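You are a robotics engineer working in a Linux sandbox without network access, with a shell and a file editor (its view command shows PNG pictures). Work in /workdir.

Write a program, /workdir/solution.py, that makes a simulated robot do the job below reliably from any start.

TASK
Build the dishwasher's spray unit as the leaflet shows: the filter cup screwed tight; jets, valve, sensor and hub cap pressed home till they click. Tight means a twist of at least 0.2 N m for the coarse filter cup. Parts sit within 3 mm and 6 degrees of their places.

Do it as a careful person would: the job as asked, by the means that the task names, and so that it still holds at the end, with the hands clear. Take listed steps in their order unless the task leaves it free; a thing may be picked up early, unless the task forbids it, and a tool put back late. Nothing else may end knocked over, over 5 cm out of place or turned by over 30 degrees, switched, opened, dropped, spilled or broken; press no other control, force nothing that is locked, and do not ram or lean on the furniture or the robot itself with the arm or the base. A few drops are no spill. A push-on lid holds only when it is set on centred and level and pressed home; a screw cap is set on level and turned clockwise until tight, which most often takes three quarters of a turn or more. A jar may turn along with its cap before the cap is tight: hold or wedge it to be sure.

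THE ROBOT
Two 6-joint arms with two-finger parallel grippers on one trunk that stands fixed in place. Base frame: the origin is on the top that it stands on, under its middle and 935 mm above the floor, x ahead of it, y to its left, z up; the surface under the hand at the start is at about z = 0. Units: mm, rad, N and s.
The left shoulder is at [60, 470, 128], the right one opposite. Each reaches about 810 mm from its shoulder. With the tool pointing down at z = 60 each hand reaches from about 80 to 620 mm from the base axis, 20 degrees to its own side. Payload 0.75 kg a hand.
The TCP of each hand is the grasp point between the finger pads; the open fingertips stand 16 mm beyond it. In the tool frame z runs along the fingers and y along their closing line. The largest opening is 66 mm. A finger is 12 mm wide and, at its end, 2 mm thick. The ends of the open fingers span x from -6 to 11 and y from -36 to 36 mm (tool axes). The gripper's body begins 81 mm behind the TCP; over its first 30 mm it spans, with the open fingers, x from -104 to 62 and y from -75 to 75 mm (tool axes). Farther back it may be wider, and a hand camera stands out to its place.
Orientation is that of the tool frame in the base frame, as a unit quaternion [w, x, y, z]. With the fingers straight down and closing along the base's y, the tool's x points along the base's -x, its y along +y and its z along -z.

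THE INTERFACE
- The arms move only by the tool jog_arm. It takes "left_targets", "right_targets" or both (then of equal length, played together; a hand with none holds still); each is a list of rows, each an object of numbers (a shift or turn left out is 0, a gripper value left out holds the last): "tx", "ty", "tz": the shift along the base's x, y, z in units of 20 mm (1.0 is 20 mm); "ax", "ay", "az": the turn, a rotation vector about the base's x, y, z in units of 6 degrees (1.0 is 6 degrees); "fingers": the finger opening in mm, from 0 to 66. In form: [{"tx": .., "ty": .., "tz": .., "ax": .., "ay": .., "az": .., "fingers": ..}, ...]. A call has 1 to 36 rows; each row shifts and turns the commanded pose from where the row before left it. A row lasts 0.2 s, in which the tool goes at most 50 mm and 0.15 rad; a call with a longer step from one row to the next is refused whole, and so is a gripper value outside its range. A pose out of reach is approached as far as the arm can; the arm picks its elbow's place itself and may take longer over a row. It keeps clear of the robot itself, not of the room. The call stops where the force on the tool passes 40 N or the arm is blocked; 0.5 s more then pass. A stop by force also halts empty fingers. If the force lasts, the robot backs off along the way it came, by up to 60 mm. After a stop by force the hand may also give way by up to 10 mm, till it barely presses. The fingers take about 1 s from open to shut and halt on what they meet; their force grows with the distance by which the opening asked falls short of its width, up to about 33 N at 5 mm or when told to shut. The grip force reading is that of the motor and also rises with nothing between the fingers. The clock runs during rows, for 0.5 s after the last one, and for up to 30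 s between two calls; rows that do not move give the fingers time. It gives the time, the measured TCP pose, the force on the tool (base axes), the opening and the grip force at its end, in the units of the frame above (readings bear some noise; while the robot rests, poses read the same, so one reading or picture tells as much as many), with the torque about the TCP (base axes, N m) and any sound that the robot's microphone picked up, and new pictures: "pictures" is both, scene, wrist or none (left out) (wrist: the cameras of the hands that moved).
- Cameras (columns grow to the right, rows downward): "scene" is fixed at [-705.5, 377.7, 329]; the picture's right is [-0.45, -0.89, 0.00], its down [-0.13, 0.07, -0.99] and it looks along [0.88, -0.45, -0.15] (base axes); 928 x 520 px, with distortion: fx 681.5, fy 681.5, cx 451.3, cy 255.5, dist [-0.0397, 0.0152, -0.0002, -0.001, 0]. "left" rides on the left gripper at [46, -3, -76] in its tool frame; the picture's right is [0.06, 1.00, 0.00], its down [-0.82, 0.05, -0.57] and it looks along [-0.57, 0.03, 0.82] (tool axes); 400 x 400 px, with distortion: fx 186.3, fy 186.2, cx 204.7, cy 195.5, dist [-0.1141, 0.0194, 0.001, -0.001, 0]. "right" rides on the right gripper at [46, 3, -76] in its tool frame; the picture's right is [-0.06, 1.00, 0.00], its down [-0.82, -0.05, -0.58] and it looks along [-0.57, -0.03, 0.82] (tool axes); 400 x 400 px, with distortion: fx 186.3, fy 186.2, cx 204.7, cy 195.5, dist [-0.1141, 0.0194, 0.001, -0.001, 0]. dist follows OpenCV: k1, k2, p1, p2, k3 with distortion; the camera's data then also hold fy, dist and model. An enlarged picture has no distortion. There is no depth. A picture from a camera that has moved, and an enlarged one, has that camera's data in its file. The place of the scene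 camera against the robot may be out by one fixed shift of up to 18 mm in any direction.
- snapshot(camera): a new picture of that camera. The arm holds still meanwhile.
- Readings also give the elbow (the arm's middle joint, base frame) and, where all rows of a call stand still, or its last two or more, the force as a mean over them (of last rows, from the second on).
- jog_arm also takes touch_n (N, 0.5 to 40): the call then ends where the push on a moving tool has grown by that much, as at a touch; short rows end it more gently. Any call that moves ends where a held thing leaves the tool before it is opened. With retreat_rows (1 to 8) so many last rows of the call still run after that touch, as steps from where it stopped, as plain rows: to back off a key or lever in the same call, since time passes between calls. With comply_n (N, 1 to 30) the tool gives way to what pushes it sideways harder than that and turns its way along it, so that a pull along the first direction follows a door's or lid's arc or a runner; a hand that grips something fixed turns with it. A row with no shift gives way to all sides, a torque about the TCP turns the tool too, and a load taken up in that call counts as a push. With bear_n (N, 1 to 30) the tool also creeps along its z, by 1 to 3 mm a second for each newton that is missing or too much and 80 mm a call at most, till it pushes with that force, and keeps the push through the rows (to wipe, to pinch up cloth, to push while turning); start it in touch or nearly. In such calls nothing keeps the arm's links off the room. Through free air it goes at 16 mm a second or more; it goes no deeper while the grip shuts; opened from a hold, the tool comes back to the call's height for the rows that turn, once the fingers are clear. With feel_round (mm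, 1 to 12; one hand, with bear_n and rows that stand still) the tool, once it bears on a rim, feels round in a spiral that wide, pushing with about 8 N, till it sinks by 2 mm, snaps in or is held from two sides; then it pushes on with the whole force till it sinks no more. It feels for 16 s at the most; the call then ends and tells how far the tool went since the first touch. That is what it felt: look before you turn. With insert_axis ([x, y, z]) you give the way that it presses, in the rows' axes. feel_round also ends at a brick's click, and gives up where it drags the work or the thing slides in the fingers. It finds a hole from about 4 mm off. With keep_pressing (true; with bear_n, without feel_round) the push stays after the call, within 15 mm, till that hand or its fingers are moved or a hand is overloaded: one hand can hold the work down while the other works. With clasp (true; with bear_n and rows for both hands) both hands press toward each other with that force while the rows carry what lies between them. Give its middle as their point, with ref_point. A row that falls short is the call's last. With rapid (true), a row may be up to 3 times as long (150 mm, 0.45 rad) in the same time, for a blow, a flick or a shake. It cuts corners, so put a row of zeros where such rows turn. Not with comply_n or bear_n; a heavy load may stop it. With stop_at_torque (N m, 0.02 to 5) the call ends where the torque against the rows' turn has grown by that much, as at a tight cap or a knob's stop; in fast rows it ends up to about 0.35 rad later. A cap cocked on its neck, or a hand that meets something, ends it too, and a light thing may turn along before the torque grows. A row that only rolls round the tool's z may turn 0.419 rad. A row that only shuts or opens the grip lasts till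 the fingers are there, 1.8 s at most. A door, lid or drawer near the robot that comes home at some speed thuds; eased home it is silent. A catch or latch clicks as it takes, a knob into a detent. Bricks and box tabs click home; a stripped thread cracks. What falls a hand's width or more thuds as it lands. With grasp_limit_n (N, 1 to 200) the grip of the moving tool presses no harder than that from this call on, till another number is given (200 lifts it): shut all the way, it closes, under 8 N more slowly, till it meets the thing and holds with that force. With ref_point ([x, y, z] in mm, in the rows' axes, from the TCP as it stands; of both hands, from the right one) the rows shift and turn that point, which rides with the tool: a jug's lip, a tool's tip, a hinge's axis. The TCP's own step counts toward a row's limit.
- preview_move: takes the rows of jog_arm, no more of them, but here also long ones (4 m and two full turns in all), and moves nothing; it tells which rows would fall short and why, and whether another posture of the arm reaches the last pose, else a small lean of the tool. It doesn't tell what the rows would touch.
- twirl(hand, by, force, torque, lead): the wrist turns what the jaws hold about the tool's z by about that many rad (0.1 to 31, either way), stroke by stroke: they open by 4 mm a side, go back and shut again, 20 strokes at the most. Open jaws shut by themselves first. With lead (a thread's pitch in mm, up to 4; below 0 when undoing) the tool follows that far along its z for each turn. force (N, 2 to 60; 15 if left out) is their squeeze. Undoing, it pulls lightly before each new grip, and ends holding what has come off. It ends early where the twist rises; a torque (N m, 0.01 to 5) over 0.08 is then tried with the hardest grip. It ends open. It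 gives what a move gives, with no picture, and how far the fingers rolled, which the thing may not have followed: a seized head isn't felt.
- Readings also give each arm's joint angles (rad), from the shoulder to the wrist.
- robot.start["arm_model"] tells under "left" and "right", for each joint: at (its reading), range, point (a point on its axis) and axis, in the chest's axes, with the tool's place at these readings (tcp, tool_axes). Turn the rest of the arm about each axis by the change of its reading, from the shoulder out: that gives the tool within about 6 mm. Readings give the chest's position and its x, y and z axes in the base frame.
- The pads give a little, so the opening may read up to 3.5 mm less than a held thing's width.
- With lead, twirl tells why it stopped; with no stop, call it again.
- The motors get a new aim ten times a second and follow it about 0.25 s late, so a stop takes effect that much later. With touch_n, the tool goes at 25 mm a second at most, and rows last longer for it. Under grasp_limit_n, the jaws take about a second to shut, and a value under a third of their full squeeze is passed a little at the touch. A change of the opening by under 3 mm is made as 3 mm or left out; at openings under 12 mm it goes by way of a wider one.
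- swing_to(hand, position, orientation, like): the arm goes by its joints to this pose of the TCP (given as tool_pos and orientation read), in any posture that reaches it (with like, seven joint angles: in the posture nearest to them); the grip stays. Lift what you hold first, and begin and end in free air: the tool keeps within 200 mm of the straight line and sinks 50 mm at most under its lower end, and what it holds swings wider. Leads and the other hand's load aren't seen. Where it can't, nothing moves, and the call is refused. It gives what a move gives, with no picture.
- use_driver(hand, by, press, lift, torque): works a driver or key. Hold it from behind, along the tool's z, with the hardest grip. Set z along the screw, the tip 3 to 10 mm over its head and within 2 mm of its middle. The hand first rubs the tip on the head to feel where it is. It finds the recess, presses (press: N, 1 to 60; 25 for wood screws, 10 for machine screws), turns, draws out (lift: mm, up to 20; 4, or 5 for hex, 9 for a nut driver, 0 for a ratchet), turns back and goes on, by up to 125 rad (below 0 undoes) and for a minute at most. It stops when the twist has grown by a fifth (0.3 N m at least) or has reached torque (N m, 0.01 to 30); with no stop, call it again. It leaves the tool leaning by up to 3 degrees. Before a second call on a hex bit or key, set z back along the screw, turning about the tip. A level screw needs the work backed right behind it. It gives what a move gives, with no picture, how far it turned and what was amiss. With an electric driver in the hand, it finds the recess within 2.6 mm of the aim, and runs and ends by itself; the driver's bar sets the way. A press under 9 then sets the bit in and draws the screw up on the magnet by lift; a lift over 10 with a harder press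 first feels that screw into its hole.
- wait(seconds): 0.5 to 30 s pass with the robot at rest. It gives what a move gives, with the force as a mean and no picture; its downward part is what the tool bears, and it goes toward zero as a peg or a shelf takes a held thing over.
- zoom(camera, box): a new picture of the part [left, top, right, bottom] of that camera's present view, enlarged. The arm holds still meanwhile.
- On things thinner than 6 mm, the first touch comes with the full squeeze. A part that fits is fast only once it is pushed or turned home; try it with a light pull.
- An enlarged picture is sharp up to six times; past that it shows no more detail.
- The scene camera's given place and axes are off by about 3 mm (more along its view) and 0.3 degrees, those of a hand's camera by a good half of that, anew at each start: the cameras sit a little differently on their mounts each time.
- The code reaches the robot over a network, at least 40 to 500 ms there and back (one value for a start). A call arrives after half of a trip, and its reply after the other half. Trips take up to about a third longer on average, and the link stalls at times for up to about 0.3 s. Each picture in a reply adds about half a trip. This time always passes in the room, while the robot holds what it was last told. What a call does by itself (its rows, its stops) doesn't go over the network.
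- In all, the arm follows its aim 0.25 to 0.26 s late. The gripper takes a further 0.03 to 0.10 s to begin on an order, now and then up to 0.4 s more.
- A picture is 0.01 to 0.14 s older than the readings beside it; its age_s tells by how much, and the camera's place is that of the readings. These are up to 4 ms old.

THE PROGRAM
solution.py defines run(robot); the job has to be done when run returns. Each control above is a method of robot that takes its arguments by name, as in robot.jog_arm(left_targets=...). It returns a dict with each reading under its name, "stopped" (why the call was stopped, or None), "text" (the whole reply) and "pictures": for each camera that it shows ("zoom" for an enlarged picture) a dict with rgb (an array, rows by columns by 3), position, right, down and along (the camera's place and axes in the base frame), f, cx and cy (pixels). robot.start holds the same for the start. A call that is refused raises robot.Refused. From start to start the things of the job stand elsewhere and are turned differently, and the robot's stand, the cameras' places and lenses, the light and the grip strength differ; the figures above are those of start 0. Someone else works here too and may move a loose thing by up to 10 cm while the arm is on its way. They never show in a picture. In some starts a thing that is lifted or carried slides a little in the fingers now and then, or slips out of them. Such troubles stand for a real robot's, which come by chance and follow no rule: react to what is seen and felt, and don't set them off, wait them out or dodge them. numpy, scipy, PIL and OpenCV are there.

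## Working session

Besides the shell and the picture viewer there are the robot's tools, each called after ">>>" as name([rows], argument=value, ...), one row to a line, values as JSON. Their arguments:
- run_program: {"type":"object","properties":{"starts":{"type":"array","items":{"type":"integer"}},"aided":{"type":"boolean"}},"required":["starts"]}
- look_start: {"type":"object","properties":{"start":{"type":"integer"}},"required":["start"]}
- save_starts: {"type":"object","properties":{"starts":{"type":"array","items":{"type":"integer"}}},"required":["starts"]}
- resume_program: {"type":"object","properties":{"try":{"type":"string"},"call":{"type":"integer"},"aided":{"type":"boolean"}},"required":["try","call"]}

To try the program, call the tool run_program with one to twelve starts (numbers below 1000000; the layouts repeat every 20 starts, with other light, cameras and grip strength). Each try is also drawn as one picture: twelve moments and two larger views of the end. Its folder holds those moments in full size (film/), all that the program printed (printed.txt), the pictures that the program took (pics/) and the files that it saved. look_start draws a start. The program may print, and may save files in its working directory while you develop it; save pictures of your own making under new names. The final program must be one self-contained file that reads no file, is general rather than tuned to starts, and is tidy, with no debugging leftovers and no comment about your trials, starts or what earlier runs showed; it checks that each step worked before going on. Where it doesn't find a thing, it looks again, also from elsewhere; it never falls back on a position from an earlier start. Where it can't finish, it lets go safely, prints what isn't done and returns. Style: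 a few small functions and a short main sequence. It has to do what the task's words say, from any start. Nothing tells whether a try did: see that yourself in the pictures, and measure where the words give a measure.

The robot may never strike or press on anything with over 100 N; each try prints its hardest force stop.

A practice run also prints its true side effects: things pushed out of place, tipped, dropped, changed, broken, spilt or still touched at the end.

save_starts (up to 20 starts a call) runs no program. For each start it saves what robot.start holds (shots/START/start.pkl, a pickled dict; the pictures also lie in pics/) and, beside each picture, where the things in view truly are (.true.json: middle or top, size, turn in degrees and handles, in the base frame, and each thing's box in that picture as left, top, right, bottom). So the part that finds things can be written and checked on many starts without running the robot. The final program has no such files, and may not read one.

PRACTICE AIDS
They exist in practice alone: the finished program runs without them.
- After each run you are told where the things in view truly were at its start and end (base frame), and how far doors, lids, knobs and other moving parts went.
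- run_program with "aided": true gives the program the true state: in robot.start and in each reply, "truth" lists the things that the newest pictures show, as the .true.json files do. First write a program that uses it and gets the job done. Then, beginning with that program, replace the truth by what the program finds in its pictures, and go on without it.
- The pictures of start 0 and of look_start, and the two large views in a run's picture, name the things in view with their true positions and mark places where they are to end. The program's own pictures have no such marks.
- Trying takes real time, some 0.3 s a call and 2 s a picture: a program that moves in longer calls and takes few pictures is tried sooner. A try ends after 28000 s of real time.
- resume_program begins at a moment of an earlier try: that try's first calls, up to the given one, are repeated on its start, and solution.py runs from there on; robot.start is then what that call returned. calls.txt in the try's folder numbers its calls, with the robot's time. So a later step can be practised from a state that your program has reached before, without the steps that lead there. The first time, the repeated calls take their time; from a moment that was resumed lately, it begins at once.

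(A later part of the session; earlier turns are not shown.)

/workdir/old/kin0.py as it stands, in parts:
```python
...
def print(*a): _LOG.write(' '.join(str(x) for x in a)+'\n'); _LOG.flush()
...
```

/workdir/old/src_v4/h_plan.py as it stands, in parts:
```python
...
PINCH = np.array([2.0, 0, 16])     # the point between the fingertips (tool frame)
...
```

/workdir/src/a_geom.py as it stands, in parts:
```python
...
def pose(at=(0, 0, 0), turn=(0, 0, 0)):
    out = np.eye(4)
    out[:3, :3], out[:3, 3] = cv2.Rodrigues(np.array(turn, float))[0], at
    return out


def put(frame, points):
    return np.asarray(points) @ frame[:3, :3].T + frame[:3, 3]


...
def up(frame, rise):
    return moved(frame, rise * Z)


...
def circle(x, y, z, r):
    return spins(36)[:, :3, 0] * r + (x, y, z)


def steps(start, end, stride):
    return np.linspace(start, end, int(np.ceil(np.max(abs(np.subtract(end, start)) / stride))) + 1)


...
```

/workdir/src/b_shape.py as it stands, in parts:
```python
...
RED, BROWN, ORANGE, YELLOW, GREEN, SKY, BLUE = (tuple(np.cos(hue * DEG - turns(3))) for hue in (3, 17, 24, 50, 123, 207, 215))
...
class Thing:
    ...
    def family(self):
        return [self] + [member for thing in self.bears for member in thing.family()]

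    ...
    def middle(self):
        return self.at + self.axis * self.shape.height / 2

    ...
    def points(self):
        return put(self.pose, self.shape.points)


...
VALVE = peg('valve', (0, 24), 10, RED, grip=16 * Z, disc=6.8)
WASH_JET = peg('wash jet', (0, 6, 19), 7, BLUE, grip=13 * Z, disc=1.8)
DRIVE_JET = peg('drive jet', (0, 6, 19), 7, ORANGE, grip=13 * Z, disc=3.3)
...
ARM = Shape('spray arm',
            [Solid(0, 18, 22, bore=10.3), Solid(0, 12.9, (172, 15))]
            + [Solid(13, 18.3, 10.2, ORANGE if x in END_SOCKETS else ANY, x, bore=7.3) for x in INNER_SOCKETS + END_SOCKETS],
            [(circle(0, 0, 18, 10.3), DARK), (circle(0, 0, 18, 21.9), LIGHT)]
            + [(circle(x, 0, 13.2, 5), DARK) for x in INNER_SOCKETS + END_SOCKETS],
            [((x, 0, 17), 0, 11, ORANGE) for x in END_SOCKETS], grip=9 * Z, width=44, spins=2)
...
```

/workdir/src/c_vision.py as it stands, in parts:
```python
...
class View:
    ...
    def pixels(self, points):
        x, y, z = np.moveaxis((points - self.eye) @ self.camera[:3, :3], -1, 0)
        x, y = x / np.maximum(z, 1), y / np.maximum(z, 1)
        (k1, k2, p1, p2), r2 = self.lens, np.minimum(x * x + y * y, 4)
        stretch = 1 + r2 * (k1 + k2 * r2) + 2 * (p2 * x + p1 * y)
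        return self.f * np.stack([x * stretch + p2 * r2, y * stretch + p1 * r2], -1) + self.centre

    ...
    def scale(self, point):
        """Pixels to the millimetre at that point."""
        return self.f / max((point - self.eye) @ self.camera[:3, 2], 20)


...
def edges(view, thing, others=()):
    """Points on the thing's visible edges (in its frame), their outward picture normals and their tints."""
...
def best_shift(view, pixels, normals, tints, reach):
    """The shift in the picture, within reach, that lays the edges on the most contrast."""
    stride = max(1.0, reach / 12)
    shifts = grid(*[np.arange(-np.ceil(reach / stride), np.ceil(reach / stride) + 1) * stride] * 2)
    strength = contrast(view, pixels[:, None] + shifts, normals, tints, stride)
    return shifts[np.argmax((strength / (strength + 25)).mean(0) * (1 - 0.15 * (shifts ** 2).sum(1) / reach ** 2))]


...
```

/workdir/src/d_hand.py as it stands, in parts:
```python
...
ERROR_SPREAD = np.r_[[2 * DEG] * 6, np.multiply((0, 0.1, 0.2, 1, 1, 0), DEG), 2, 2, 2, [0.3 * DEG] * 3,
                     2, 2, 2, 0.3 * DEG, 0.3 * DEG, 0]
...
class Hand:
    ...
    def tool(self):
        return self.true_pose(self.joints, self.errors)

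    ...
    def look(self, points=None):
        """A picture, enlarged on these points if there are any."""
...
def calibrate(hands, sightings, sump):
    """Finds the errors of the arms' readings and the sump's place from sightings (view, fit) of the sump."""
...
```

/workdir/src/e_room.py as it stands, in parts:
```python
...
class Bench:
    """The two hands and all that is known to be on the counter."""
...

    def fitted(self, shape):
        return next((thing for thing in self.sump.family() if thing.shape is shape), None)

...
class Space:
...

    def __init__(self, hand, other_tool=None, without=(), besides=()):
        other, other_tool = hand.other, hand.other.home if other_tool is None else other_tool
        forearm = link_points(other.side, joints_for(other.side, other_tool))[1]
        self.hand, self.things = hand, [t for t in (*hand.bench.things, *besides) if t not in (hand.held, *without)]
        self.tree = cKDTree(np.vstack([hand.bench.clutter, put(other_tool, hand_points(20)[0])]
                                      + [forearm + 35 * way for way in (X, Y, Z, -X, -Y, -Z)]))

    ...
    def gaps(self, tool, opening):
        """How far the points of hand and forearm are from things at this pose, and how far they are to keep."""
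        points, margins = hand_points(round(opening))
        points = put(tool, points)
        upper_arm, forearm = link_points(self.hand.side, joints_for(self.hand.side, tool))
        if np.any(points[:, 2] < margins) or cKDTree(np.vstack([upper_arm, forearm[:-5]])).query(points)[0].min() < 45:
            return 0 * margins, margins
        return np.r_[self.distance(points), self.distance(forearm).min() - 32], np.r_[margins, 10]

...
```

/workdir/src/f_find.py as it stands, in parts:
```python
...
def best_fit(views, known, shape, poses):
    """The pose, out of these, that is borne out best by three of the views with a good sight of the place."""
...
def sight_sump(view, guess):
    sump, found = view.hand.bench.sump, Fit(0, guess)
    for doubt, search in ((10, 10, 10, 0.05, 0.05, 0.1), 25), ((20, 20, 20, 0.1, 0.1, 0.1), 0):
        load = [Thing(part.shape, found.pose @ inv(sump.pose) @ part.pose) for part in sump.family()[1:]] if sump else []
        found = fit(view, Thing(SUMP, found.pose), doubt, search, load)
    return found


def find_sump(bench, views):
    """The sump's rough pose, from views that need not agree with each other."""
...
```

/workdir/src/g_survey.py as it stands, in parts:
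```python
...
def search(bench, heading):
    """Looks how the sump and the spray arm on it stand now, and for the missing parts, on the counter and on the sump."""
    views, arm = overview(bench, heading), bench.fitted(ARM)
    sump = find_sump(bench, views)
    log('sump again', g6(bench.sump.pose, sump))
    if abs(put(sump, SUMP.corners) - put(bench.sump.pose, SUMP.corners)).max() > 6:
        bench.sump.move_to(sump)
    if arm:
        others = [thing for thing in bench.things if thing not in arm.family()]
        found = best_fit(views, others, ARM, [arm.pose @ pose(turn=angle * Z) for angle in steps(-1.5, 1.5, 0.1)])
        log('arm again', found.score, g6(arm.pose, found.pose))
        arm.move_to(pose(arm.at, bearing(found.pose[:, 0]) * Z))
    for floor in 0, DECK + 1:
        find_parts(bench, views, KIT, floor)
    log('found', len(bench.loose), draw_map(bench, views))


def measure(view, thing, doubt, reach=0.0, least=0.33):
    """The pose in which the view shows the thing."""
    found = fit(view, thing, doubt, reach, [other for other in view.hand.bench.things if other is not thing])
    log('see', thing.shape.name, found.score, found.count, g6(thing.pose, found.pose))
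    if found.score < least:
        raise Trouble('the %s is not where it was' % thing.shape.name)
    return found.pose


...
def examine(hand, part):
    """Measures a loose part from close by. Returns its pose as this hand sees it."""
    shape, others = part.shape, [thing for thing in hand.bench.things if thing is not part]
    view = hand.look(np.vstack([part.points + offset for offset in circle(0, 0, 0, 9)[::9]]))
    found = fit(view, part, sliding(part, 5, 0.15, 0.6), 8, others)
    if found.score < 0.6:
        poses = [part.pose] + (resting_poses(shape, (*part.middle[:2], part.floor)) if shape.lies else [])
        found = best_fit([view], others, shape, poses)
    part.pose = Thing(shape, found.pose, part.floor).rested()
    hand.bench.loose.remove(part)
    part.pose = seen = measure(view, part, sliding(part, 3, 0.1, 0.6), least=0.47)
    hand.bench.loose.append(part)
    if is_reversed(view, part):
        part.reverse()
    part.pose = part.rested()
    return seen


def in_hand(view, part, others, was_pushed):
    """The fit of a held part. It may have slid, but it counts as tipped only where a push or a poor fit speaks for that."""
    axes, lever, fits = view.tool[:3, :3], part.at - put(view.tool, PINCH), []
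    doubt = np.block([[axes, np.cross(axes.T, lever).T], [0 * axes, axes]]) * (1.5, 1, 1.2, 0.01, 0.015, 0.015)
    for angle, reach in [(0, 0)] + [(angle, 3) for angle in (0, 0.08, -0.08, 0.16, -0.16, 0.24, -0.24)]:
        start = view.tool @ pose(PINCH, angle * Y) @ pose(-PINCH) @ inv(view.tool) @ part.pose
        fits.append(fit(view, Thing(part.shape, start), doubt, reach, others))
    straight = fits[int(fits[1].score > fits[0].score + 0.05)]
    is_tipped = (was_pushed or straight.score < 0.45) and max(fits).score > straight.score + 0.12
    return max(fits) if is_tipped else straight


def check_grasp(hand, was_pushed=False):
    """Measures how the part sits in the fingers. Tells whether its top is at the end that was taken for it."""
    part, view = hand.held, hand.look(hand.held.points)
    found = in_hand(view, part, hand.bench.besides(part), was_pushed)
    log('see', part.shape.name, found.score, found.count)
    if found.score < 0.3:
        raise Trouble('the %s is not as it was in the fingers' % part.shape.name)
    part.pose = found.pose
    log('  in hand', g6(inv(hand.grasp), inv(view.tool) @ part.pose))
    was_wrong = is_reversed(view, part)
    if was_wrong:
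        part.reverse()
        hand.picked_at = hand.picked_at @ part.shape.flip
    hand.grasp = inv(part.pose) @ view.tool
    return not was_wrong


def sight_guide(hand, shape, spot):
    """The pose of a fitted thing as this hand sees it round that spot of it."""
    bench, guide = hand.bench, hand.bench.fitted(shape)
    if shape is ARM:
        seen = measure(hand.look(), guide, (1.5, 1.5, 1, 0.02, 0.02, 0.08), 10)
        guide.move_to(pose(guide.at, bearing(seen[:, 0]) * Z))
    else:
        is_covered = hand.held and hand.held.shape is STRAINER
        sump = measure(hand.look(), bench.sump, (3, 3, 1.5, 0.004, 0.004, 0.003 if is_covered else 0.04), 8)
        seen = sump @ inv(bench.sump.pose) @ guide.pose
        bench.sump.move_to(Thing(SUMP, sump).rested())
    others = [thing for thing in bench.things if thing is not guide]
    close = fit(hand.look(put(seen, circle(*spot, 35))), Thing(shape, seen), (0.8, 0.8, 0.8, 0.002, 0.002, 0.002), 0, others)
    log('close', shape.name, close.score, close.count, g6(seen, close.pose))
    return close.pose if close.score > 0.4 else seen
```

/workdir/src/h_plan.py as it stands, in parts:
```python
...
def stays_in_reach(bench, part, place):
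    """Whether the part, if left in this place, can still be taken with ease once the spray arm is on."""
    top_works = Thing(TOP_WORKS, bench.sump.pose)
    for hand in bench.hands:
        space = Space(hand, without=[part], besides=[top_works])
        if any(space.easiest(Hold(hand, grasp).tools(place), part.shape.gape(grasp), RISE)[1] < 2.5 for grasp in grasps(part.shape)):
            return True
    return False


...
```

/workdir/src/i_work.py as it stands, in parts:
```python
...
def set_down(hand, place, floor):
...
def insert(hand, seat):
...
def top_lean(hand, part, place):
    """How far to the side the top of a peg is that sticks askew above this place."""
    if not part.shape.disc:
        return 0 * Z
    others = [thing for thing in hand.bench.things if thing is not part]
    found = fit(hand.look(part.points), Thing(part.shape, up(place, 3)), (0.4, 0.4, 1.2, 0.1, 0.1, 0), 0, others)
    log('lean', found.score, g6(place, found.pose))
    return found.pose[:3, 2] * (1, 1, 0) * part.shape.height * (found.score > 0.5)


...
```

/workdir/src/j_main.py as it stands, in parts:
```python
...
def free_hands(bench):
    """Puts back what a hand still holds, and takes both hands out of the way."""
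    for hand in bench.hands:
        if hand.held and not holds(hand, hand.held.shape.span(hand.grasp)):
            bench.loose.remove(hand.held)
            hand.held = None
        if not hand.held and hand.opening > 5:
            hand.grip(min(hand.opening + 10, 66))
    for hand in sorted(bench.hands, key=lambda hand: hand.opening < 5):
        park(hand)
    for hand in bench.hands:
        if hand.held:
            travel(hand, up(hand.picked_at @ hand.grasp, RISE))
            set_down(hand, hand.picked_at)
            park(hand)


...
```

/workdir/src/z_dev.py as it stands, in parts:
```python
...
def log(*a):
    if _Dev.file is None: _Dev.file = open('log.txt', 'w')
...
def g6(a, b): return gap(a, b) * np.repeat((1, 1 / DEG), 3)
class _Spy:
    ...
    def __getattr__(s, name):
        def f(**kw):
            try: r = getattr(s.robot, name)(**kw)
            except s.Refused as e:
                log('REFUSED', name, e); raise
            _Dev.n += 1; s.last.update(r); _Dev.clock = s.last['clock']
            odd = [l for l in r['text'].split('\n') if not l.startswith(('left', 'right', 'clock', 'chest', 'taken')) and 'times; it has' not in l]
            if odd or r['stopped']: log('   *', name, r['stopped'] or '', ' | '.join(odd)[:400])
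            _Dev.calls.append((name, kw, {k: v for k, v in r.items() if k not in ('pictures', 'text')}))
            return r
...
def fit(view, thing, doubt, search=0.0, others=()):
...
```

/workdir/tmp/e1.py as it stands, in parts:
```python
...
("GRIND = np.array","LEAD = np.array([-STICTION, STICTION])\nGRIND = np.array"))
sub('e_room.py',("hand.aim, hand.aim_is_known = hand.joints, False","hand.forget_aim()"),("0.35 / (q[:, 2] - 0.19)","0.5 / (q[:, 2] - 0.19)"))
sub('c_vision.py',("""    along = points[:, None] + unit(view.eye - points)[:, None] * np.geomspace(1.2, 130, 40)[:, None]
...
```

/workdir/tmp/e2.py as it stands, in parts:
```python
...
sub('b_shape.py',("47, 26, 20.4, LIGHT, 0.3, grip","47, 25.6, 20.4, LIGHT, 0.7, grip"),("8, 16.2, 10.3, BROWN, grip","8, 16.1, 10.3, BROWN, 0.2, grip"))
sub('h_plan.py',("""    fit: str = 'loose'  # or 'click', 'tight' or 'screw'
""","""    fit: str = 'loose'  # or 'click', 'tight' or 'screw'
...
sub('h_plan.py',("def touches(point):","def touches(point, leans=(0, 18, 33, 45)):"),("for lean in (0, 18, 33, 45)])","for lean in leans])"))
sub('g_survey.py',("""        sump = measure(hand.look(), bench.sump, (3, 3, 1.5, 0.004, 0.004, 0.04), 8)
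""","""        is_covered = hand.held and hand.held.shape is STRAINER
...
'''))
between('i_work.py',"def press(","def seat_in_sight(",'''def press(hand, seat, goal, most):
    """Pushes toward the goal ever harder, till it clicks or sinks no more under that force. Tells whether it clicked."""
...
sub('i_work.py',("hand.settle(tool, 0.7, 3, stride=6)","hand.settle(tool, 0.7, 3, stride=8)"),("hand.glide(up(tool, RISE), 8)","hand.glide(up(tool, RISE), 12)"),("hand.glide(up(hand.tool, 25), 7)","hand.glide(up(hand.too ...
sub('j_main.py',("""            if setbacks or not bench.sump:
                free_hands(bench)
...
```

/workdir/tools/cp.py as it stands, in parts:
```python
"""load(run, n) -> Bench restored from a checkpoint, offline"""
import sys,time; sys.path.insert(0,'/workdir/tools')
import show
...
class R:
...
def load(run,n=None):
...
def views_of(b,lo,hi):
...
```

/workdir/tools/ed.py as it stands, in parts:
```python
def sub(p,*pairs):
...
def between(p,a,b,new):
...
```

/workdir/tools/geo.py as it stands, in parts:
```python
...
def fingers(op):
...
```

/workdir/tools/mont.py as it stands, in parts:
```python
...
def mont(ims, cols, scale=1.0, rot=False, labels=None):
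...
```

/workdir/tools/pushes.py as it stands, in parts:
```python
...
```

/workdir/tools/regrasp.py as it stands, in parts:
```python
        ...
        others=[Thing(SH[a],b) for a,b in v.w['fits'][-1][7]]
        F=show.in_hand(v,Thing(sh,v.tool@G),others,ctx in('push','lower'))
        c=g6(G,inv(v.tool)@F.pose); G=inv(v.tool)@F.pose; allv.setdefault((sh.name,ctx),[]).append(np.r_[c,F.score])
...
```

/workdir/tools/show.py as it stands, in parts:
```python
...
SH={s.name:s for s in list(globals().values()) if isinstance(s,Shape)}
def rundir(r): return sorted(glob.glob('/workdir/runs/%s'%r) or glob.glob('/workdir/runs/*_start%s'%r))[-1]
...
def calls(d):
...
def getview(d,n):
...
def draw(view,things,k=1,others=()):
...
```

View /workdir/tmp/a.png

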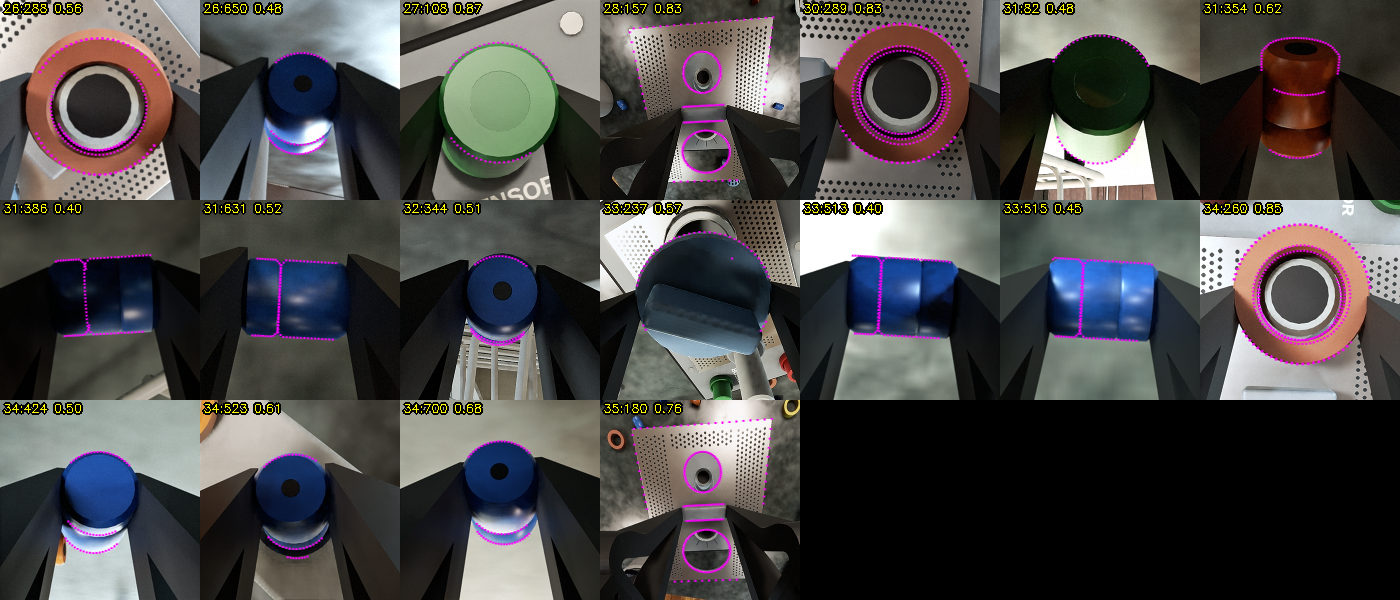

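```bash
cd /workdir && python3 - <<'EOF'
import sys; sys.path.insert(0,'tools')
from ed import *
between('g_survey.py','def in_hand(',"    log('see', part.shape.name, found.score, found.count)",'''def in_hand(view, part, others):
    """The fit of a held part. It may have slid, but it counts as tipped only where nothing else fits."""
    axes, lever = view.tool[:3, :3], part.at - put(view.tool, PINCH)
    doubt = np.block([[axes, np.cross(axes.T, lever).T], [0 * axes, axes]]) * (1.5, 1, 1.2, 0.01, 0.015, 0.015)

    def tipped(angle, reach=3):
        start = view.tool @ pose(PINCH, angle * Y) @ pose(-PINCH) @ inv(view.tool) @ part.pose
        return fit(view, Thing(part.shape, start), doubt, reach, others)

    found = clearly_better(tipped(0, 0), tipped(0), 0.05)
    return found if found.score > 0.45 else clearly_better(found, max(map(tipped, steps(-0.3, 0.3, 0.1))), 0.2)


def clearly_better(usual, rival, margin):
    return rival if rival.score > usual.score + margin else usual


def check_grasp(hand):
    """Measures how the part sits in the fingers. Tells whether its top is at the end that was taken for it."""
    part, view = hand.held, hand.look(hand.held.points)
    found = in_hand(view, part, hand.bench.besides(part))
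''')
sub('e_room.py',("    def fitted(self, shape):","    def besides(self, *these):\n        return [thing for thing in self.things if thing not in these]\n\n    def fitted(self, shape):"),
 ("        if np.any(points[:, 2] < margins) or cKDTree","        is_too_low = np.any(points[:, 2] < margins - 3 * bool(self.hand.held))\n        if is_too_low or cKDTree"),
 ("def __init__(self, hand, other_tool=None, without=(), besides=()):","def __init__(self, hand, other_tool=None, without=(), extras=()):"),
 ("[t for t in (*hand.bench.things, *besides) if t not in (hand.held, *without)]","[*hand.bench.besides(hand.held, *without), *extras]"))
sub('h_plan.py',("besides=[top_works]","extras=[top_works]"))
sub('g_survey.py',("""        others = [thing for thing in bench.things if thing not in arm.family()]
        found = best_fit(views, others, ARM, [arm.pose @ pose(turn=angle * Z) for angle in steps(-1.5, 1.5, 0.1)])
""","""        poses = [arm.pose @ pose(turn=angle * Z) for angle in steps(-1.5, 1.5, 0.1)]
        found = best_fit(views, bench.besides(*arm.family()), ARM, poses)
"""),("[other for other in view.hand.bench.things if other is not thing]","view.hand.bench.besides(thing)"),
 ("part.shape, [thing for thing in hand.bench.things if thing is not part]","part.shape, hand.bench.besides(part)"),
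 ("""    others = [thing for thing in bench.things if thing is not guide]
    close = fit(hand.look(put(seen, circle(*spot, 35))), Thing(shape, seen), (0.8, 0.8, 0.8, 0.002, 0.002, 0.002), 0, others)
""","""    view = hand.look(put(seen, circle(*spot, 35)))
    close = fit(view, Thing(shape, seen), (0.8, 0.8, 0.8, 0.002, 0.002, 0.002), 0, bench.besides(guide))
"""))
sub('i_work.py',("""    others = [thing for thing in hand.bench.things if thing is not part]
    found = fit(hand.look(part.points), Thing(part.shape, up(place, 3)), (0.4, 0.4, 1.2, 0.1, 0.1, 0), 0, others)
""","""    found = fit(hand.look(part.points), Thing(part.shape, up(place, 3)), (0.4, 0.4, 1.2, 0.1, 0.1, 0), 0, hand.bench.besides(part))
"""))
sub('j_main.py',("set_down(hand, hand.picked_at)","set_down(hand, hand.picked_at, hand.held.floor)"))
EOF
sed -i "s/,others,ctx in('push','lower'))/,others)/" tools/regrasp.py; sed -i "s/'chest', 'taken'/'chest', 'head', 'taken'/" src/z_dev.py
./rg 027_start29 285 440 'cand|disc|see |close ' 64 | sed -E 's/(push [0-9]+ \[[^ ]+ [^ ]+ [^ ]+) .*/\1]/' | paste -sd'|' | cut -c1-3800
```

```text
288 at grasp [0 0.3 -0.8 0 -0.1 0.1]|289 grip 31.20 9.00|291 in hand [0.3 0.5 -0.8 -0.2 0.6 -0.2]|291 plan hub seal 1.62 L32 > seat0|293 in hand [-0.1 0.1 0 -0.2 -0.3 -0.6]|300 above [0.2 0.9 -0.2 0.2 0 0.1]|301 lower 50.00 [0.3 0.1 50.4 -0.2 -0.2 0.1] [0.1, -2.3, -1.4]|302 push 3 [-0.4 0.7 50.4]|303 push 6 [-0.8 1 50.1]|304 push 9 [-2.5 2.5 45.2]|306 in hand [1.4 0.1 0.2 -0.9 1.2 -1 ]|311 FITTED hub seal False 0.38 149 [0.2 -2.4 -4.5 2 1.1 0.2] gui|311 === step cpu 79|321 above [-0.3 0.2 -0.7 -0.1 0.1 -0.1]|322 lower 49.00 [0.7 -0.5 48.5 -0.2 0 -0.1] [-1.0, -2.4, -2.0]|323 push 3 [1.5 0.4 48.6]|324 push 6 [1.2 0 47.5]|325 push 9 [1.6 -1 45.7]|326 push 12 [1.3 -1.6 43.6]|327 push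 12 [1.3 -1.8 43.3]|328 push 15 [1.3 -1.8 43.2]|329 push 18 [1.3 -1.4 43]|330 push 21 [1.2 -1.3 42.6]|331 push 24 [0.8 -1.5 42]|334 PRESSED hub seal False 42.05 26.00 0.27 223 [-0.4 -0.3 -1 0.|334 TROUBLE the hub seal is not home|337 === step cpu 80|346 above [0.8 -0.3 0 0 0 -0.1]|347 lower 49.00 [-0.6 -0.9 48.5 -0.4 0.1 0.1] [0.0, 1.4, -0.8]|348 push 3 [0.9 0.7 48.5]|349 push 6 [0.6 0.4 47.7]|350 push 9 [0.5 -0.5 45.6]|351 push 9 [0.4 -0.9 44]|352 push 12 [0.4 -1 41.9]|353 push 12 [0.3 -1.1 41.7]|354 push 15 [0.4 -1.1 41.4]|355 push 18 [0.4 -1.1 41.6]|356 push 21 [0.4 -1.1 41.6]|357 push 24 [0.4 -1.2 41.5]|360 PRESSED hub seal False 42.02 26.00 0.24 193 [0.3 0.6 -2.2 -0|360 TROUBLE the hub seal is not home|396 sump again [-0.3 0.4 0 0 0 0 ]|396 found 12 []|396 === step cpu 87|405 above [-0.2 0.3 -0.6 0.1 0 0.3]|406 lower 49.00 [0.7 -0.1 49 0 -0.2 0 ] [-0.3, 0.2, -1.4]|407 push 3 [0.6 0.3 49]|408 push 6 [1.1 -0.1 48]|409 push 9 [1.2 -0.3 47.7]|410 push 12 [1.9 -1.1 45.2]|411 push 12 [2 -1.2 45.1]|412 push 15 [2 -1.3 45]|413 push 18 [2 -1.4 44.7]|414 push 21 [1.9 -1.6 44.2]|415 push 24 [-2.4 -4.3 26.8]|416 push 24 [-2.7 -5.3 10.7]|417 push 24 [-2.4 -5.4 -3.8]|420 PRESSED hub seal False -5.77 26.00 0.30 210 [0.1 -0.1 -4.2 0|420 TROUBLE the hub seal is not home
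```

```bash
cd /workdir && python3 tools/pushes.py '027*' 'hub seal' | cut -c1-200; ./rg 027_start29 420 500 'cand|disc|see |close |push' 64 | paste -sd'|' | cut -c1-900;  python3 tools/show.py k=0.6 '027_start29:' 311 315 334 360 420 '027_start30:' 294 '027_start26:' 293
```

```text
26 293 F hub |a(0.3,-0.3) l(0.4,-0.5)50.6 3:50.4 6:48.4 9:45.9 9:42.4 9:39.5 9:36.3 9:34.7 end(0.5,1.2) False tilt 0.3
26 327 P hub |a(0.,-0.2) l(-0.5,0.)48.2 3:48.2 6:47.8 9:47.7 12:44.8 12:42.5 12:40.7 15:36.8 15:33.5 15:30.5 15:27.2 15:24.1 15:20.4 15:16.7 15:13.2 15:9.8 15:6.4 15:2.9 15:-0.1 15:-0.1 18:-0.1 21:-0.
28 272 F hub |a(0.1,1.7) l(-0.2,-0.)50.4 3:50.2 6:50. 9:49.4 end(0.,0.5) False tilt 0.6
28 303 P hub |a(-0.1,-0.4) l(-0.5,-1.5)49.7 3:49.8 6:49.4 9:49.3 12:48.3 15:47. 18:44.2 18:41.2 18:37.9 18:34.8 18:32.2 18:29.8 18:27.9 21:21.5 21:16.3 21:10.4 21:4.3 21:-0.4 21:-0.4 24:-0.5 end(0.3,-
29 311 F hub |a(0.2,0.9) l(0.3,0.1)50.4 3:50.4 6:50.1 9:45.2 end(-2.5,2.5) False tilt 2.3
29 334 P hub |a(-0.3,0.2) l(0.7,-0.5)48.5 3:48.6 6:47.5 9:45.7 12:43.6 12:43.3 15:43.2 18:43. 21:42.6 24:42. end(0.8,-1.5) False tilt 1.0
29 360 P hub |a(0.8,-0.3) l(-0.6,-0.9)48.5 3:48.5 6:47.7 9:45.6 9:44. 12:41.9 12:41.7 15:41.4 18:41.6 21:41.6 24:41.5 end(0.4,-1.2) False tilt 0.6
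29 420 P hub |a(-0.2,0.3) l(0.7,-0.1)49. 3:49. 6:48. 9:47.7 12:45.2 12:45.1 15:45. 18:44.7 21:44.2 24:26.8 24:10.7 24:-3.8 end(-2.4,-5.4) False tilt 0.8
29 479 F hub |a(-0.4,-0.1) l(-0.8,-0.8)50.5 3:50.9 6:50.8 9:49.4 end(-1.,-0.8) False tilt 0.4
29 506 P hub |a(0.,-0.2) l(1.,0.9)50. 3:49.2 6:48.3 9:47.5 12:46.2 15:44.8 18:40.6 18:36.8 18:32.4 18:28.2 18:23.9 18:19. 18:14. 18:9.1 18:3.9 18:-0.7 18:-0.8 21:-0.8 24:-0.8 end(0.3,-0.7) False tilt 
30 294 F hub |a(0.4,-0.5) l(0.1,-0.6)50.9 3:50.8 6:50.8 9:47.5 9:45.1 9:44.6 end(0.2,2.3) False tilt 0.2
30 330 P hub |a(0.3,-0.3) l(0.7,0.4)50.1 3:50.2 6:50. 9:49.6 12:47.5 12:45.4 12:44.1 15:41.1 15:39. 15:36.7 15:34.3 15:31.9 15:29.8 15:26.9 15:24.8 15:22.9 18:17.6 18:12.6 18:8.3 18:3.6 18:-0.2 18:-0.
31 290 F hub |a(-0.3,0.1) l(-0.1,-1.6)49.7 3:49.4 6:47.8 9:47.5 end(-0.3,-0.3) False tilt 1.5
31 323 P hub |a(-0.4,-0.3) l(1.,0.3)50.5 3:51. 6:50.8 9:49.3 12:47.4 15:46.3 18:43.5 18:41.3 18:37.6 18:33.7 18:29.4 18:25.7 18:20. 18:16. 18:12.7 18:10.9 21:5.2 21:0.4 21:0.2 24:0.2 end(-0.3,-0.) Fal
32 282 F hub |a(0.4,-0.2) l(0.2,0.)50.7 3:50.6 6:50.6 9:49.9 end(0.,0.5) False tilt 1.0
32 315 P hub |a(0.2,-0.1) l(0.2,-0.1)49.1 3:49.1 6:48.8 9:48. 12:45.5 12:45.5 15:43.2 15:40.9 15:38.3 15:35.2 15:31.9 15:29. 15:25.1 15:22.3 15:19.1 15:16.3 15:13.2 15:9.7 15:6.3 15:3.7 15:0.4 15:-0.7
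33 324 F hub |a(0.6,-0.3) l(0.5,0.7)50.7 3:50.7 6:50.7 9:49.1 end(0.1,0.2) False tilt 0.2
33 355 P hub |a(-0.1,-0.4) l(0.6,0.4)49. 3:49. 6:48.7 9:48.1 12:47.6 15:47. 18:44.4 18:41.1 18:38.2 18:36.5 21:30.5 21:24. 21:19.7 21:14.9 21:10.4 21:5.5 21:1.3 21:-0.9 21:-1. 24:-1. end(-0.7,-0.7) Fa
34 265 F hub |a(-0.1,-0.9) l(0.4,-0.3)49.6 3:49.3 6:48.8 9:46.5 9:46.3 end(0.1,2.2) False tilt 0.8
34 301 P hub |a(0.7,0.2) l(1.1,1.)49.4 3:49.4 6:49.3 9:49.1 12:48.4 15:45.4 15:43.6 18:40.2 18:36.4 18:32.3 18:28.7 18:25.6 18:21.7 18:18.5 18:15.8 18:12.7 18:9.1 18:5.8 18:2.6 18:-0.1 18:-0.1 21:-0.2
35 294 F hub |a(0.1,0.2) l(0.1,0.6)50.6 3:50.6 6:50.6 9:50.2 end(0.1,0.7) False tilt 0.1
35 325 P hub |a(-0.,-0.4) l(0.3,0.6)50.8 3:50.9 6:50.8 9:50.8 12:50.7 15:48.5 15:47.5 18:46.5 21:42.6 21:38.4 21:35. 21:31.1 21:27.2 21:23.7 21:21. 21:18.3 21:14.7 21:11.6 21:7.5 21:4.8 21:1.1 21:-0. 
420 PRESSED hub seal False -5.77 26.00 0.30 210 [0.1 -0.1 -4.2 0|420 TROUBLE the hub seal is not home|456 sump again [0.7 0.2 0 0 0 -0.1]|456 found 13 []|456 === step cpu 96|456 plan hub seal 2.25 (199,-93,up) > R0 > seat0|460 at grasp [0.3 0 -0.7 0 -0.2 0 ]|461 grip 31.70 5.50|463 in hand [-0.2 0.2 -0.8 -1.2 0.6 -0.5]|463 plan hub seal 0.20 R1 > seat0|465 in hand [0 0 -0.1 0.6 0.8 -0.5]|468 above [-0.4 -0.1 -0.1 0 -0.2 0 ]|469 lower 50.00 [-0.8 -0.8 50.5 -0.3 -0.1 0 ] [-0.8, -1.2, -0.1]|474 in hand [-0.4 -0.1 -0.4 0.7 -3.4 0.3]|479 FITTED hub seal False 0.24 200 [0.2 0.3 -1.2 -0.3 0.2 -0.2] |479 === step cpu 99|484 above [0 -0.2 0.2 -0.2 0.1 -0.1]|485 lower 49.00 [1 0.9 50 -0.2 -0.1 0 ] [0.7, 1.1, 0.9]
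```

View /workdir/tmp/a.png

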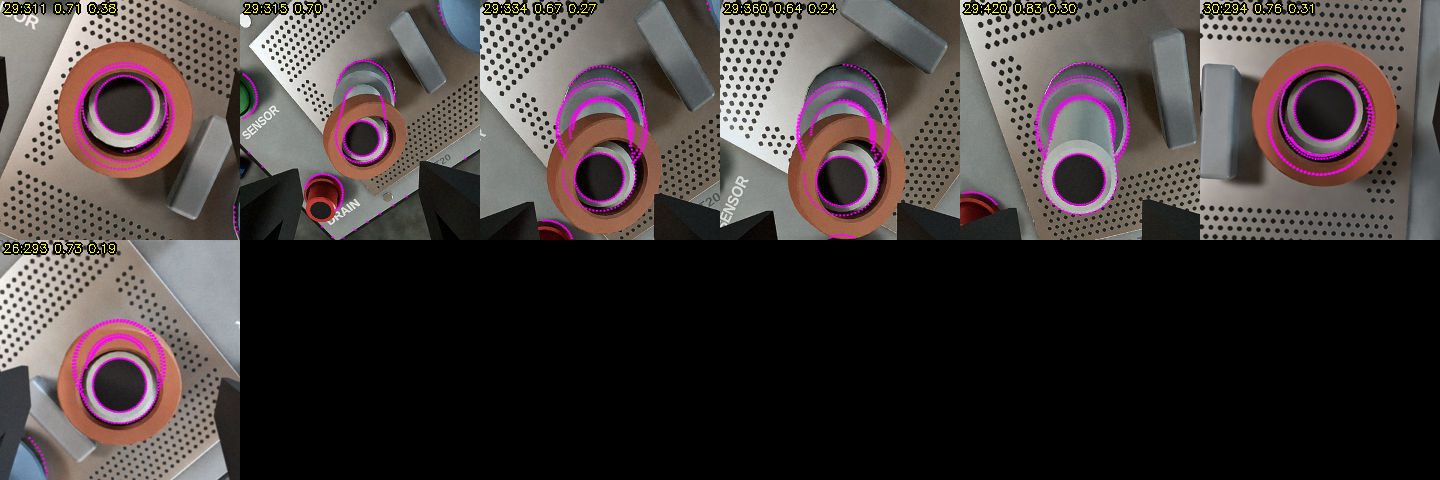

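```bash
cd /workdir && grep -h -i -A3 "seal" runs/013*/printed.txt runs/013*/log.txt 2>/dev/null | grep -i "grip\|open" | head -5 | cut -c1-150; ./rg 027_start29 995 1060 'cand|disc|push' 80 | paste -sd'|' | cut -c1-1200; echo; echo ---31; grep -E "TROUBLE|plan wash|found|cand wash" runs/027_start31/log.txt | awk '$1>=380' | tr -s ' ' | sed -E 's/^ ?([0-9]+) [0-9.]+ /\1 /; s/wash jet //' | cut -c1-70 | head -60 | paste -sd'|'; python3 tools/show.py k=0.6 '027_start29:' 1008-1011 '027_start31:' 537 638 678 735 791
```

```text
  63  278.3 grip 30.10 7.70 [ 0.3  0.2  0.1  0.  -0.   0.1]
  94  320.9 grip 34.70 32.10 [-1.1 -0.8 -0.7 -0.  -0.   0. ]
998 at grasp [-0.2 -0.6 0.5 0 -0.1 -0.1]|999 grip 12.50 33.20|1001 see drive jet 0.65 60 [0.2 0.5 -0.1 0.7 0.8 -0.6]|1001 in hand [0.1 0.5 0 0.3 1 0.5]|1001 plan drive jet 3.57 L38 > seat155|1004 see spray arm 0.60 33 [0.5 1.1 0 -0.2 0.7 0.4]|1005 close spray arm 0.90 84 [0.2 -0.5 0.4 0 0 0 ]|1008 prop right [0.8 0.5 0 0.2 -0.2 0 ]|1010 see drive jet 0.58 59 [0.1 0.1 0.5 1.8 0 0.2]|1010 in hand [0.2 0 -0.4 -0.3 -1.8 -0.4]|1011 see spray arm 0.00 0 [0 0 0 0 0 0.]|1011 TROUBLE the spray arm is not where it was|1014 CRASH Traceback (most recent call last):|1014 END real 2708 cpu 220

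---31
386 plan 0.22 Re90 > (425,-315,119)|463 plan 10.70 (104,-90,9) > R90 > (380,-360,-30) > R45 > seat120|465 plan 10.70 (110,-88,8) > R90 > (380,-360,-30) > R45 > seat120|473 plan 10.39 R91 > (380,-360,-30) > R45 > seat120|480 plan 3.10 (379,-359,-29) > R45 > seat120|488 plan 1.47 R44 > seat120|513 plan 3.32 (269,134,73) > L52 > seat-120|516 plan 11.50 (270,144,-105) > L110 > (290,270,59) > L45 > seat-120|518 plan 12.73 (268,139,-105) > L110 > (290,270,59) > L45 > seat-120|528 plan 10.65 L110 > (290,270,59) > L45 > seat-120|535 plan 3.19 (291,268,59) > L45 > seat-120|537 TROUBLE the is not where it was|573 .cand 15.14 0.94 [403. 185.8 7. ] False|573 .cand 16.59 0.85 [267.7 336.8 7. ] False|573 .cand 43.06 0.81 [298.9 265.5 7. ] True|573 found 7 []|573 plan 3.28 (114,67,46) > L52 > seat-120|576 plan 3.29 (116,75,47) > L52 > seat-120|583 plan 1.80 L50 > seat-120|610 plan 1.71 (400,184,up) > L20 > seat-85|614 plan 5.72 (405,185,-131) > L52 > seat-85|617 plan 23.98 (401,183,47) > Le90 > (110,90,0) > L52 > seat-85|619 plan 24.43 (403,188,48) > Le90 > (110,90,0) > L52 > seat-85|629 plan 10.43 Le90 > (110,90,0) > L52 > seat-85|636 plan 3.21 (110,90,0) > L52 > seat-85|638 TROUBLE the is not where it was|673 .cand 26.58 0.73 [267.4 338.2 7. ] False|673 .cand 57.32 0.72 [110.8 89.4 7. ] True|673 .cand 20.18 0.73 [295.8 268.4 7. ] False|673 found 6 []|673 plan 3.95 (110,89,-2) > R52 > seat85|675 plan 7.21 (117,96,-1) > L52 > seat-85|678 TROUBLE the is not where it was|714 .cand 18.58 0.74 [269.6 335.6 7. ] False|714 .cand 55.63 0.75 [112.7 86.7 7. ] True|714 found 6 []|714 plan 4.01 (112,86,-2) > R52 > seat85|716 plan 10.77 (117,97,-1) > L90 > (110,135,-59) > R52 > seat85|719 plan 4.30 (108,89,0) > R52 > seat85|722 plan 10.77 (117,98,-1) > L90 > (110,135,-59) > R52 > seat85|725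 plan 4.31 (108,90,0) > R52 > seat85|729 plan 10.77 (117,97,-1) > L90 > (110,135,-59) > R52 > seat85|732 plan 4.27 (108,89,0) > R52 > seat85|735 TROUBLE the is not where it was|771 .cand 16.51 0.76 [299.2 265.4 7. ] False|771 .cand 51.70 0.78 [113.4 84.9 7. ] True|771 found 6 []|771 plan 8.75 (113,84,0) > R52 > seat85|773 plan 10.77 (117,97,-1) > L90 > (110,135,-59) > R52 > seat85|776 plan 8.49 (108,89,0) > R52 > seat85|779 plan 10.77 (117,98,-1) > L90 > (110,135,-59) > R52 > seat85|782 plan 8.52 (108,89,0) > R52 > seat85|785 plan 10.77 (117,97,-1) > L90 > (110,135,-59) > R52 > seat85|788 plan 8.50 (108,89,0) > R52 > seat85|791 TROUBLE the is not where it was
```

View /workdir/tmp/a.png

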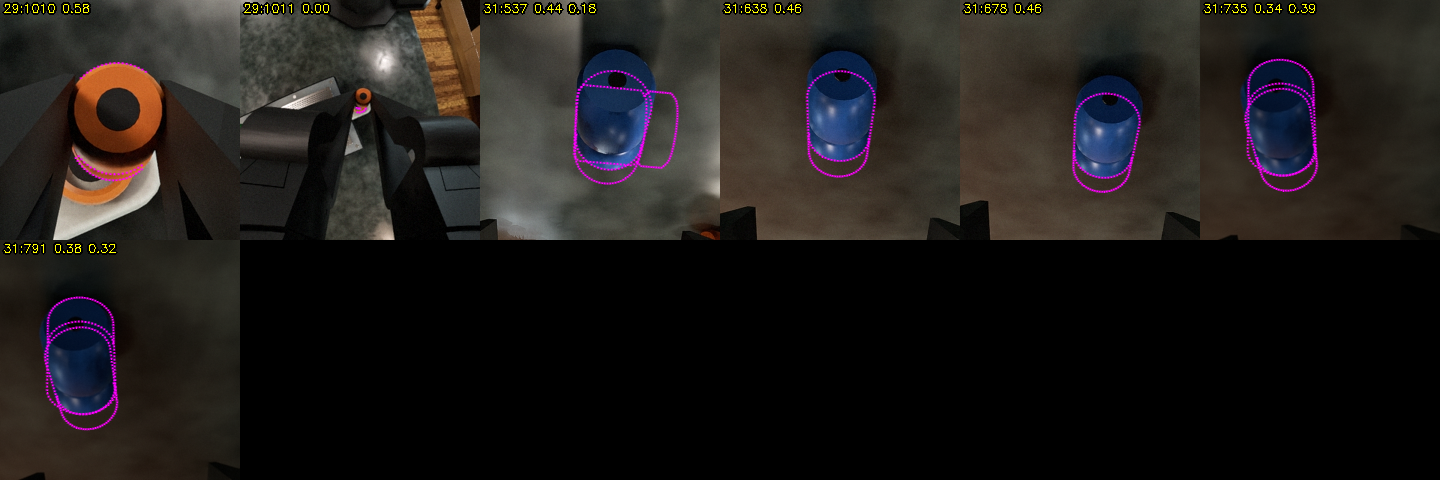

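```bash
cd /workdir && cat > tmp/d.py <<'EOF'
import sys; sys.path.insert(0,'/workdir/tools')
from cp import *
d=rundir('027_start31'); ims=[]
for n in (638,716,719):
    v=getview(d,n); F=v.w['fits']
    print(n,[(Thing(WASH_JET,f[4]).middle.round(0).tolist(),round(f[5],2)) for f in F[:2]+F[-1:]])
    t=Thing(WASH_JET,F[0][1]); P,N,T=edges(v,t); px=v.pixels(put(t.pose,P)); s=v.scale(t.middle); print(s,best_shift(v,px,N,T,8*s))
    ims.append(draw(v,[t],.8)); ims.append(cv2.resize(cv2.cvtColor(np.clip(v.rgb@np.array(BLUE)*3+60,0,255).astype(np.uint8),8),None,fx=.8,fy=.8))
cv2.imwrite('tmp/a.png',mont(ims[:4],4))
EOF
python3 tmp/d.py
```

```text
638 [([116.0, 91.0, 4.0], np.float64(0.74)), ([112.0, 91.0, 5.0], np.float64(0.46)), ([112.0, 91.0, 5.0], np.float64(0.46))]
7.436985070400414 [  0.   -44.62]
716 [([117.0, 97.0, 10.0], np.float64(0.68)), ([117.0, 97.0, 10.0], np.float64(0.68)), ([117.0, 97.0, 10.0], np.float64(0.68))]
7.344820900669377 [-58.76   9.79]
719 [([109.0, 90.0, 7.0], np.float64(0.74)), ([109.0, 90.0, 7.0], np.float64(0.74)), ([109.0, 90.0, 7.0], np.float64(0.74))]
6.773221873569548 [-49.67 -54.19]
```

View /workdir/tmp/a.png

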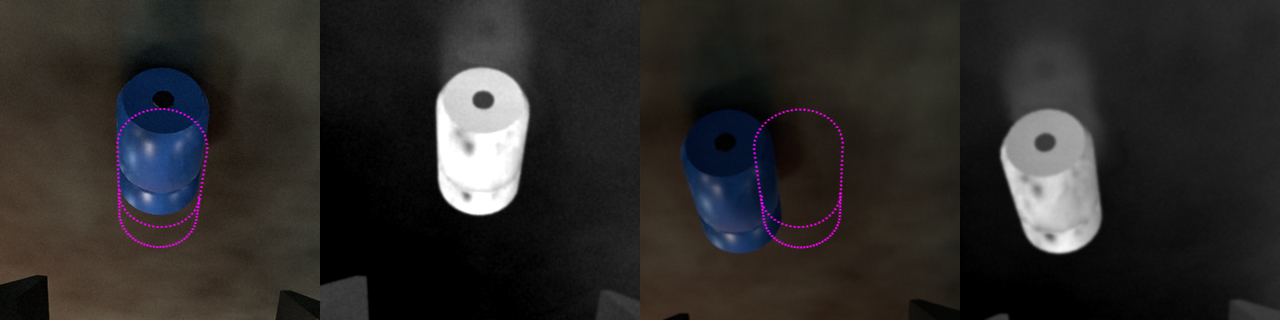

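```bash
cd /workdir && cat > tools/exam.py <<'EOF'
"""exam.py GLOB : how far the first close look found parts from where they were thought"""
import sys; sys.path.insert(0,'/workdir/tools')
from cp import *
for d in sorted(glob.glob('/workdir/runs/'+sys.argv[1])):
    E=[]
    for n,c in enumerate(calls(d)):
        w=c[2].get('view')
        if w and w['fits'] and w['fits'][0][3]==8 and w['fits'][0][0]!='sump' and w['fits'][0][5]>.6:
            f=w['fits'][0]; a,b=Thing(SH[f[0]],f[1]).middle,Thing(SH[f[0]],f[4]).middle; E.append((n+1,w['hand'][0],a,b-a))
    e=np.array([x[3] for x in E]); s=[l for l in open(d+'/log.txt') if 'sightings' in l][-1]
    print(d[-7:],'l%d r%d'%(s.count("'l"),s.count("'r")),len(E),'rms',np.sqrt((e**2).mean(0)).round(1),' '.join('%d%s(%d,%d)[%.0f %.0f %.0f]'%(n,h,*a[:2],*x) for n,h,a,x in E if norm(x)>6)[:260])
EOF
python3 tools/exam.py '027*'; grep -h " sump \[" runs/027_start31/log.txt | head -1
```

```text
start26 l6 r11 28 rms [1.3 1.  0.9] 
start27 l6 r11 1 rms [1.9 0.7 0.9] 
start28 l7 r10 23 rms [1.5 1.2 0.9] 
start29 l7 r11 31 rms [1.5 1.  0.9] 
start30 l6 r11 10 rms [0.9 1.3 0.9] 
start31 l8 r11 34 rms [5.2 5.6 2.1] 437r(293,-474)[-5 3 -5] 465r(104,-90)[6 3 -0] 516l(269,134)[2 10 -1] 576l(114,67)[3 8 -2] 675r(110,89)[7 7 3] 678l(117,96)[-2 -6 -3] 716r(112,86)[4 11 3] 719l(117,97)[-8 -7 0] 722r(108,89)[8 8 3] 725l(117,98)[-9 -8 0] 729r(108,90)[9 7 3] 732l(117,97)[-9 -8 -0]
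start32 l6 r11 11 rms [1.  1.1 1.1] 
start33 l7 r11 38 rms [1.3 1.4 0.9] 750r(199,88)[-4 5 -1]
start34 l6 r11 25 rms [1.5 1.4 0.8] 432l(200,180)[-4 -5 1]
start35 l6 r12 11 rms [0.8 1.2 0.8] 
  72  118.6 sump [291.7 -75.6   0.    0.    0.  -89.4] [array([ 0.5,  1.9, -1.5, -1.4, -0.3,  0.5]), array([-0.5, -2.3,  2.2,  1.1, -2.8,  5.2])]
```

```bash
cd /workdir && cat > tools/recal.py <<'EOF'
"""recal.py RUN : redo the calibration offline, residuals per sighting"""
import sys,json; sys.path.insert(0,'/workdir/tools')
from cp import *
def recal(run):
    d=rundir(run); b=Bench(R(pickle.load(open(d+'/start.pkl','rb')))); b.d=d
    n=int([l for l in open(d+'/log.txt') if 'sightings' in l][0].split()[0]); V=views_of(b,1,n); sump=find_sump(b,V[:16])
    S=[(v,f) for v in V if (f:=sight_sump(v,sump)).score>.7 and f.count>100]
    return b,V,S,sump
if __name__=='__main__':
    b,V,S,sump=recal(sys.argv[1]); print('rough',g6(np.eye(4),sump))
    ls=show.least_squares
    def spy(*a,**k):
        r=ls(*a,**{**k,'max_nfev':NF}); print('cost',r.cost,r.nfev,r.status); return r
    show.least_squares=spy
    for NF in 15,100:
        P=calibrate(b.hands,S,sump); print(g6(np.eye(4),P))
        for h in b.hands: print((h.errors/(ERROR_SPREAD+1e-9)).round(1))
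    for v,f in S:
        w=v.hand.view(*v.source); print(v.hand.name[0],'%.2f'%f.score,g6(P,w.camera@inv(v.camera)@f.pose).round(1),end='; ')
EOF
python3 tools/recal.py 027_start31 | tr -s ' '; python3 -c "
import json,glob
for f in glob.glob('/workdir/shots/11/**/*scene*.true.json',recursive=True):
    j=json.load(open(f)); j=j if isinstance(j,list) else next(v for v in j.values() if isinstance(v,list))
    print([{k:v for k,v in t.items() if k!='box'} for t in j if 'sump' in str(t)][:1])"
```

```text
rough [291.54 -78.33 0. 0. 0. -83.65]
cost 350.8355417510962 15 0
[291.72 -75.63 0. 0. 0. -89.36]
[ 0.2 1. -0.7 -0.7 -0.2 0.3 0. -0.8 0. -0.6 0.2 0. 0.1 -0.1 0.3 0.3 -0.1 -0. 0.5 -2.6 0.5 1.7 -0.3 -0. ]
[-0.3 -1.2 1.1 0.6 -1.4 2.6 0. 0.9 0.3 1.4 -0.3 -0. 0.1 -1. -0.7 1. -0.5 0.4 -0.8 -2.6 -0.3 1.3 -0.2 0. ]
cost 19.97856481142251 31 2
[292.29 -58.21 0. 0. 0. -89. ]
[-0. -0.2 0.1 -0.7 0. 0.1 -0. 0.2 0.3 0. -0.2 0. -1. 0.1 1.3 -0.3 -0.5 -0. 0. -0. -0.3 -0.1 0.1 -0. ]
[ 0.1 0.1 0.1 0.6 -1.1 2.9 0. -0. -0.1 0.2 0.3 0. 0.2 -0.9 -0.6 0.1 -0.9 0.2 -0. 0. -0.2 0.1 -1.4 0. ]
l 0.76 [-0. 0.1 0. -0.2 0.1 0. ]; l 0.88 [ 0.1 -0.1 -0.3 -0.1 0. -0. ]; r 0.81 [ 0.3 -0. 0.2 -0. -0. 0. ]; r 0.76 [-0.4 -0.2 -0.4 -0.1 0.4 0. ]; r 0.80 [-0.1 0.4 0.6 0.3 -0.3 0. ]; r 0.81 [ 0.2 0.2 -0.2 0.2 -0. -0.1]; r 0.79 [ 0.2 0.2 -0.1 0. -0.1 0. ]; r 0.81 [-0.2 -0.5 -0.2 -0.1 0.1 0.1]; r 0.76 [ 0. 0.1 0.4 0.1 0. -0. ]; r 0.77 [-0.4 0.2 -0. 0.1 0.2 0.2]; r 0.76 [-0.1 0.1 -0.3 -0.1 0.2 -0. ]; r 0.72 [-0. -0.3 0. -0.2 -0. -0. ]; r 0.74 [-0.1 -0.1 0.1 -0. -0. -0. ]; l 0.90 [-0.1 -0.1 0. 0.1 0. -0. ]; l 0.89 [ 0.3 0.1 0.3 0. 0. -0. ]; l 0.86 [-0.3 -0.2 0. -0. 0. -0. ]; l 0.90 [-0.1 0.2 0.2 0.1 0.2 0. ]; l 0.88 [ 0. -0.1 0.1 0.1 -0.1 -0.1]; l 0.93 [ 0. 0. 0.1 -0.1 -0.1 0. ]; [{'name': 'dishwasher sump', 'centre':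 [286.0, -87.0, 67.0], 'size': [220.0, 157.0, 135.0], 'yaw': -89.0, 'tilt': 0, 'foot_top_z': [0.0, 135.0]}]
```

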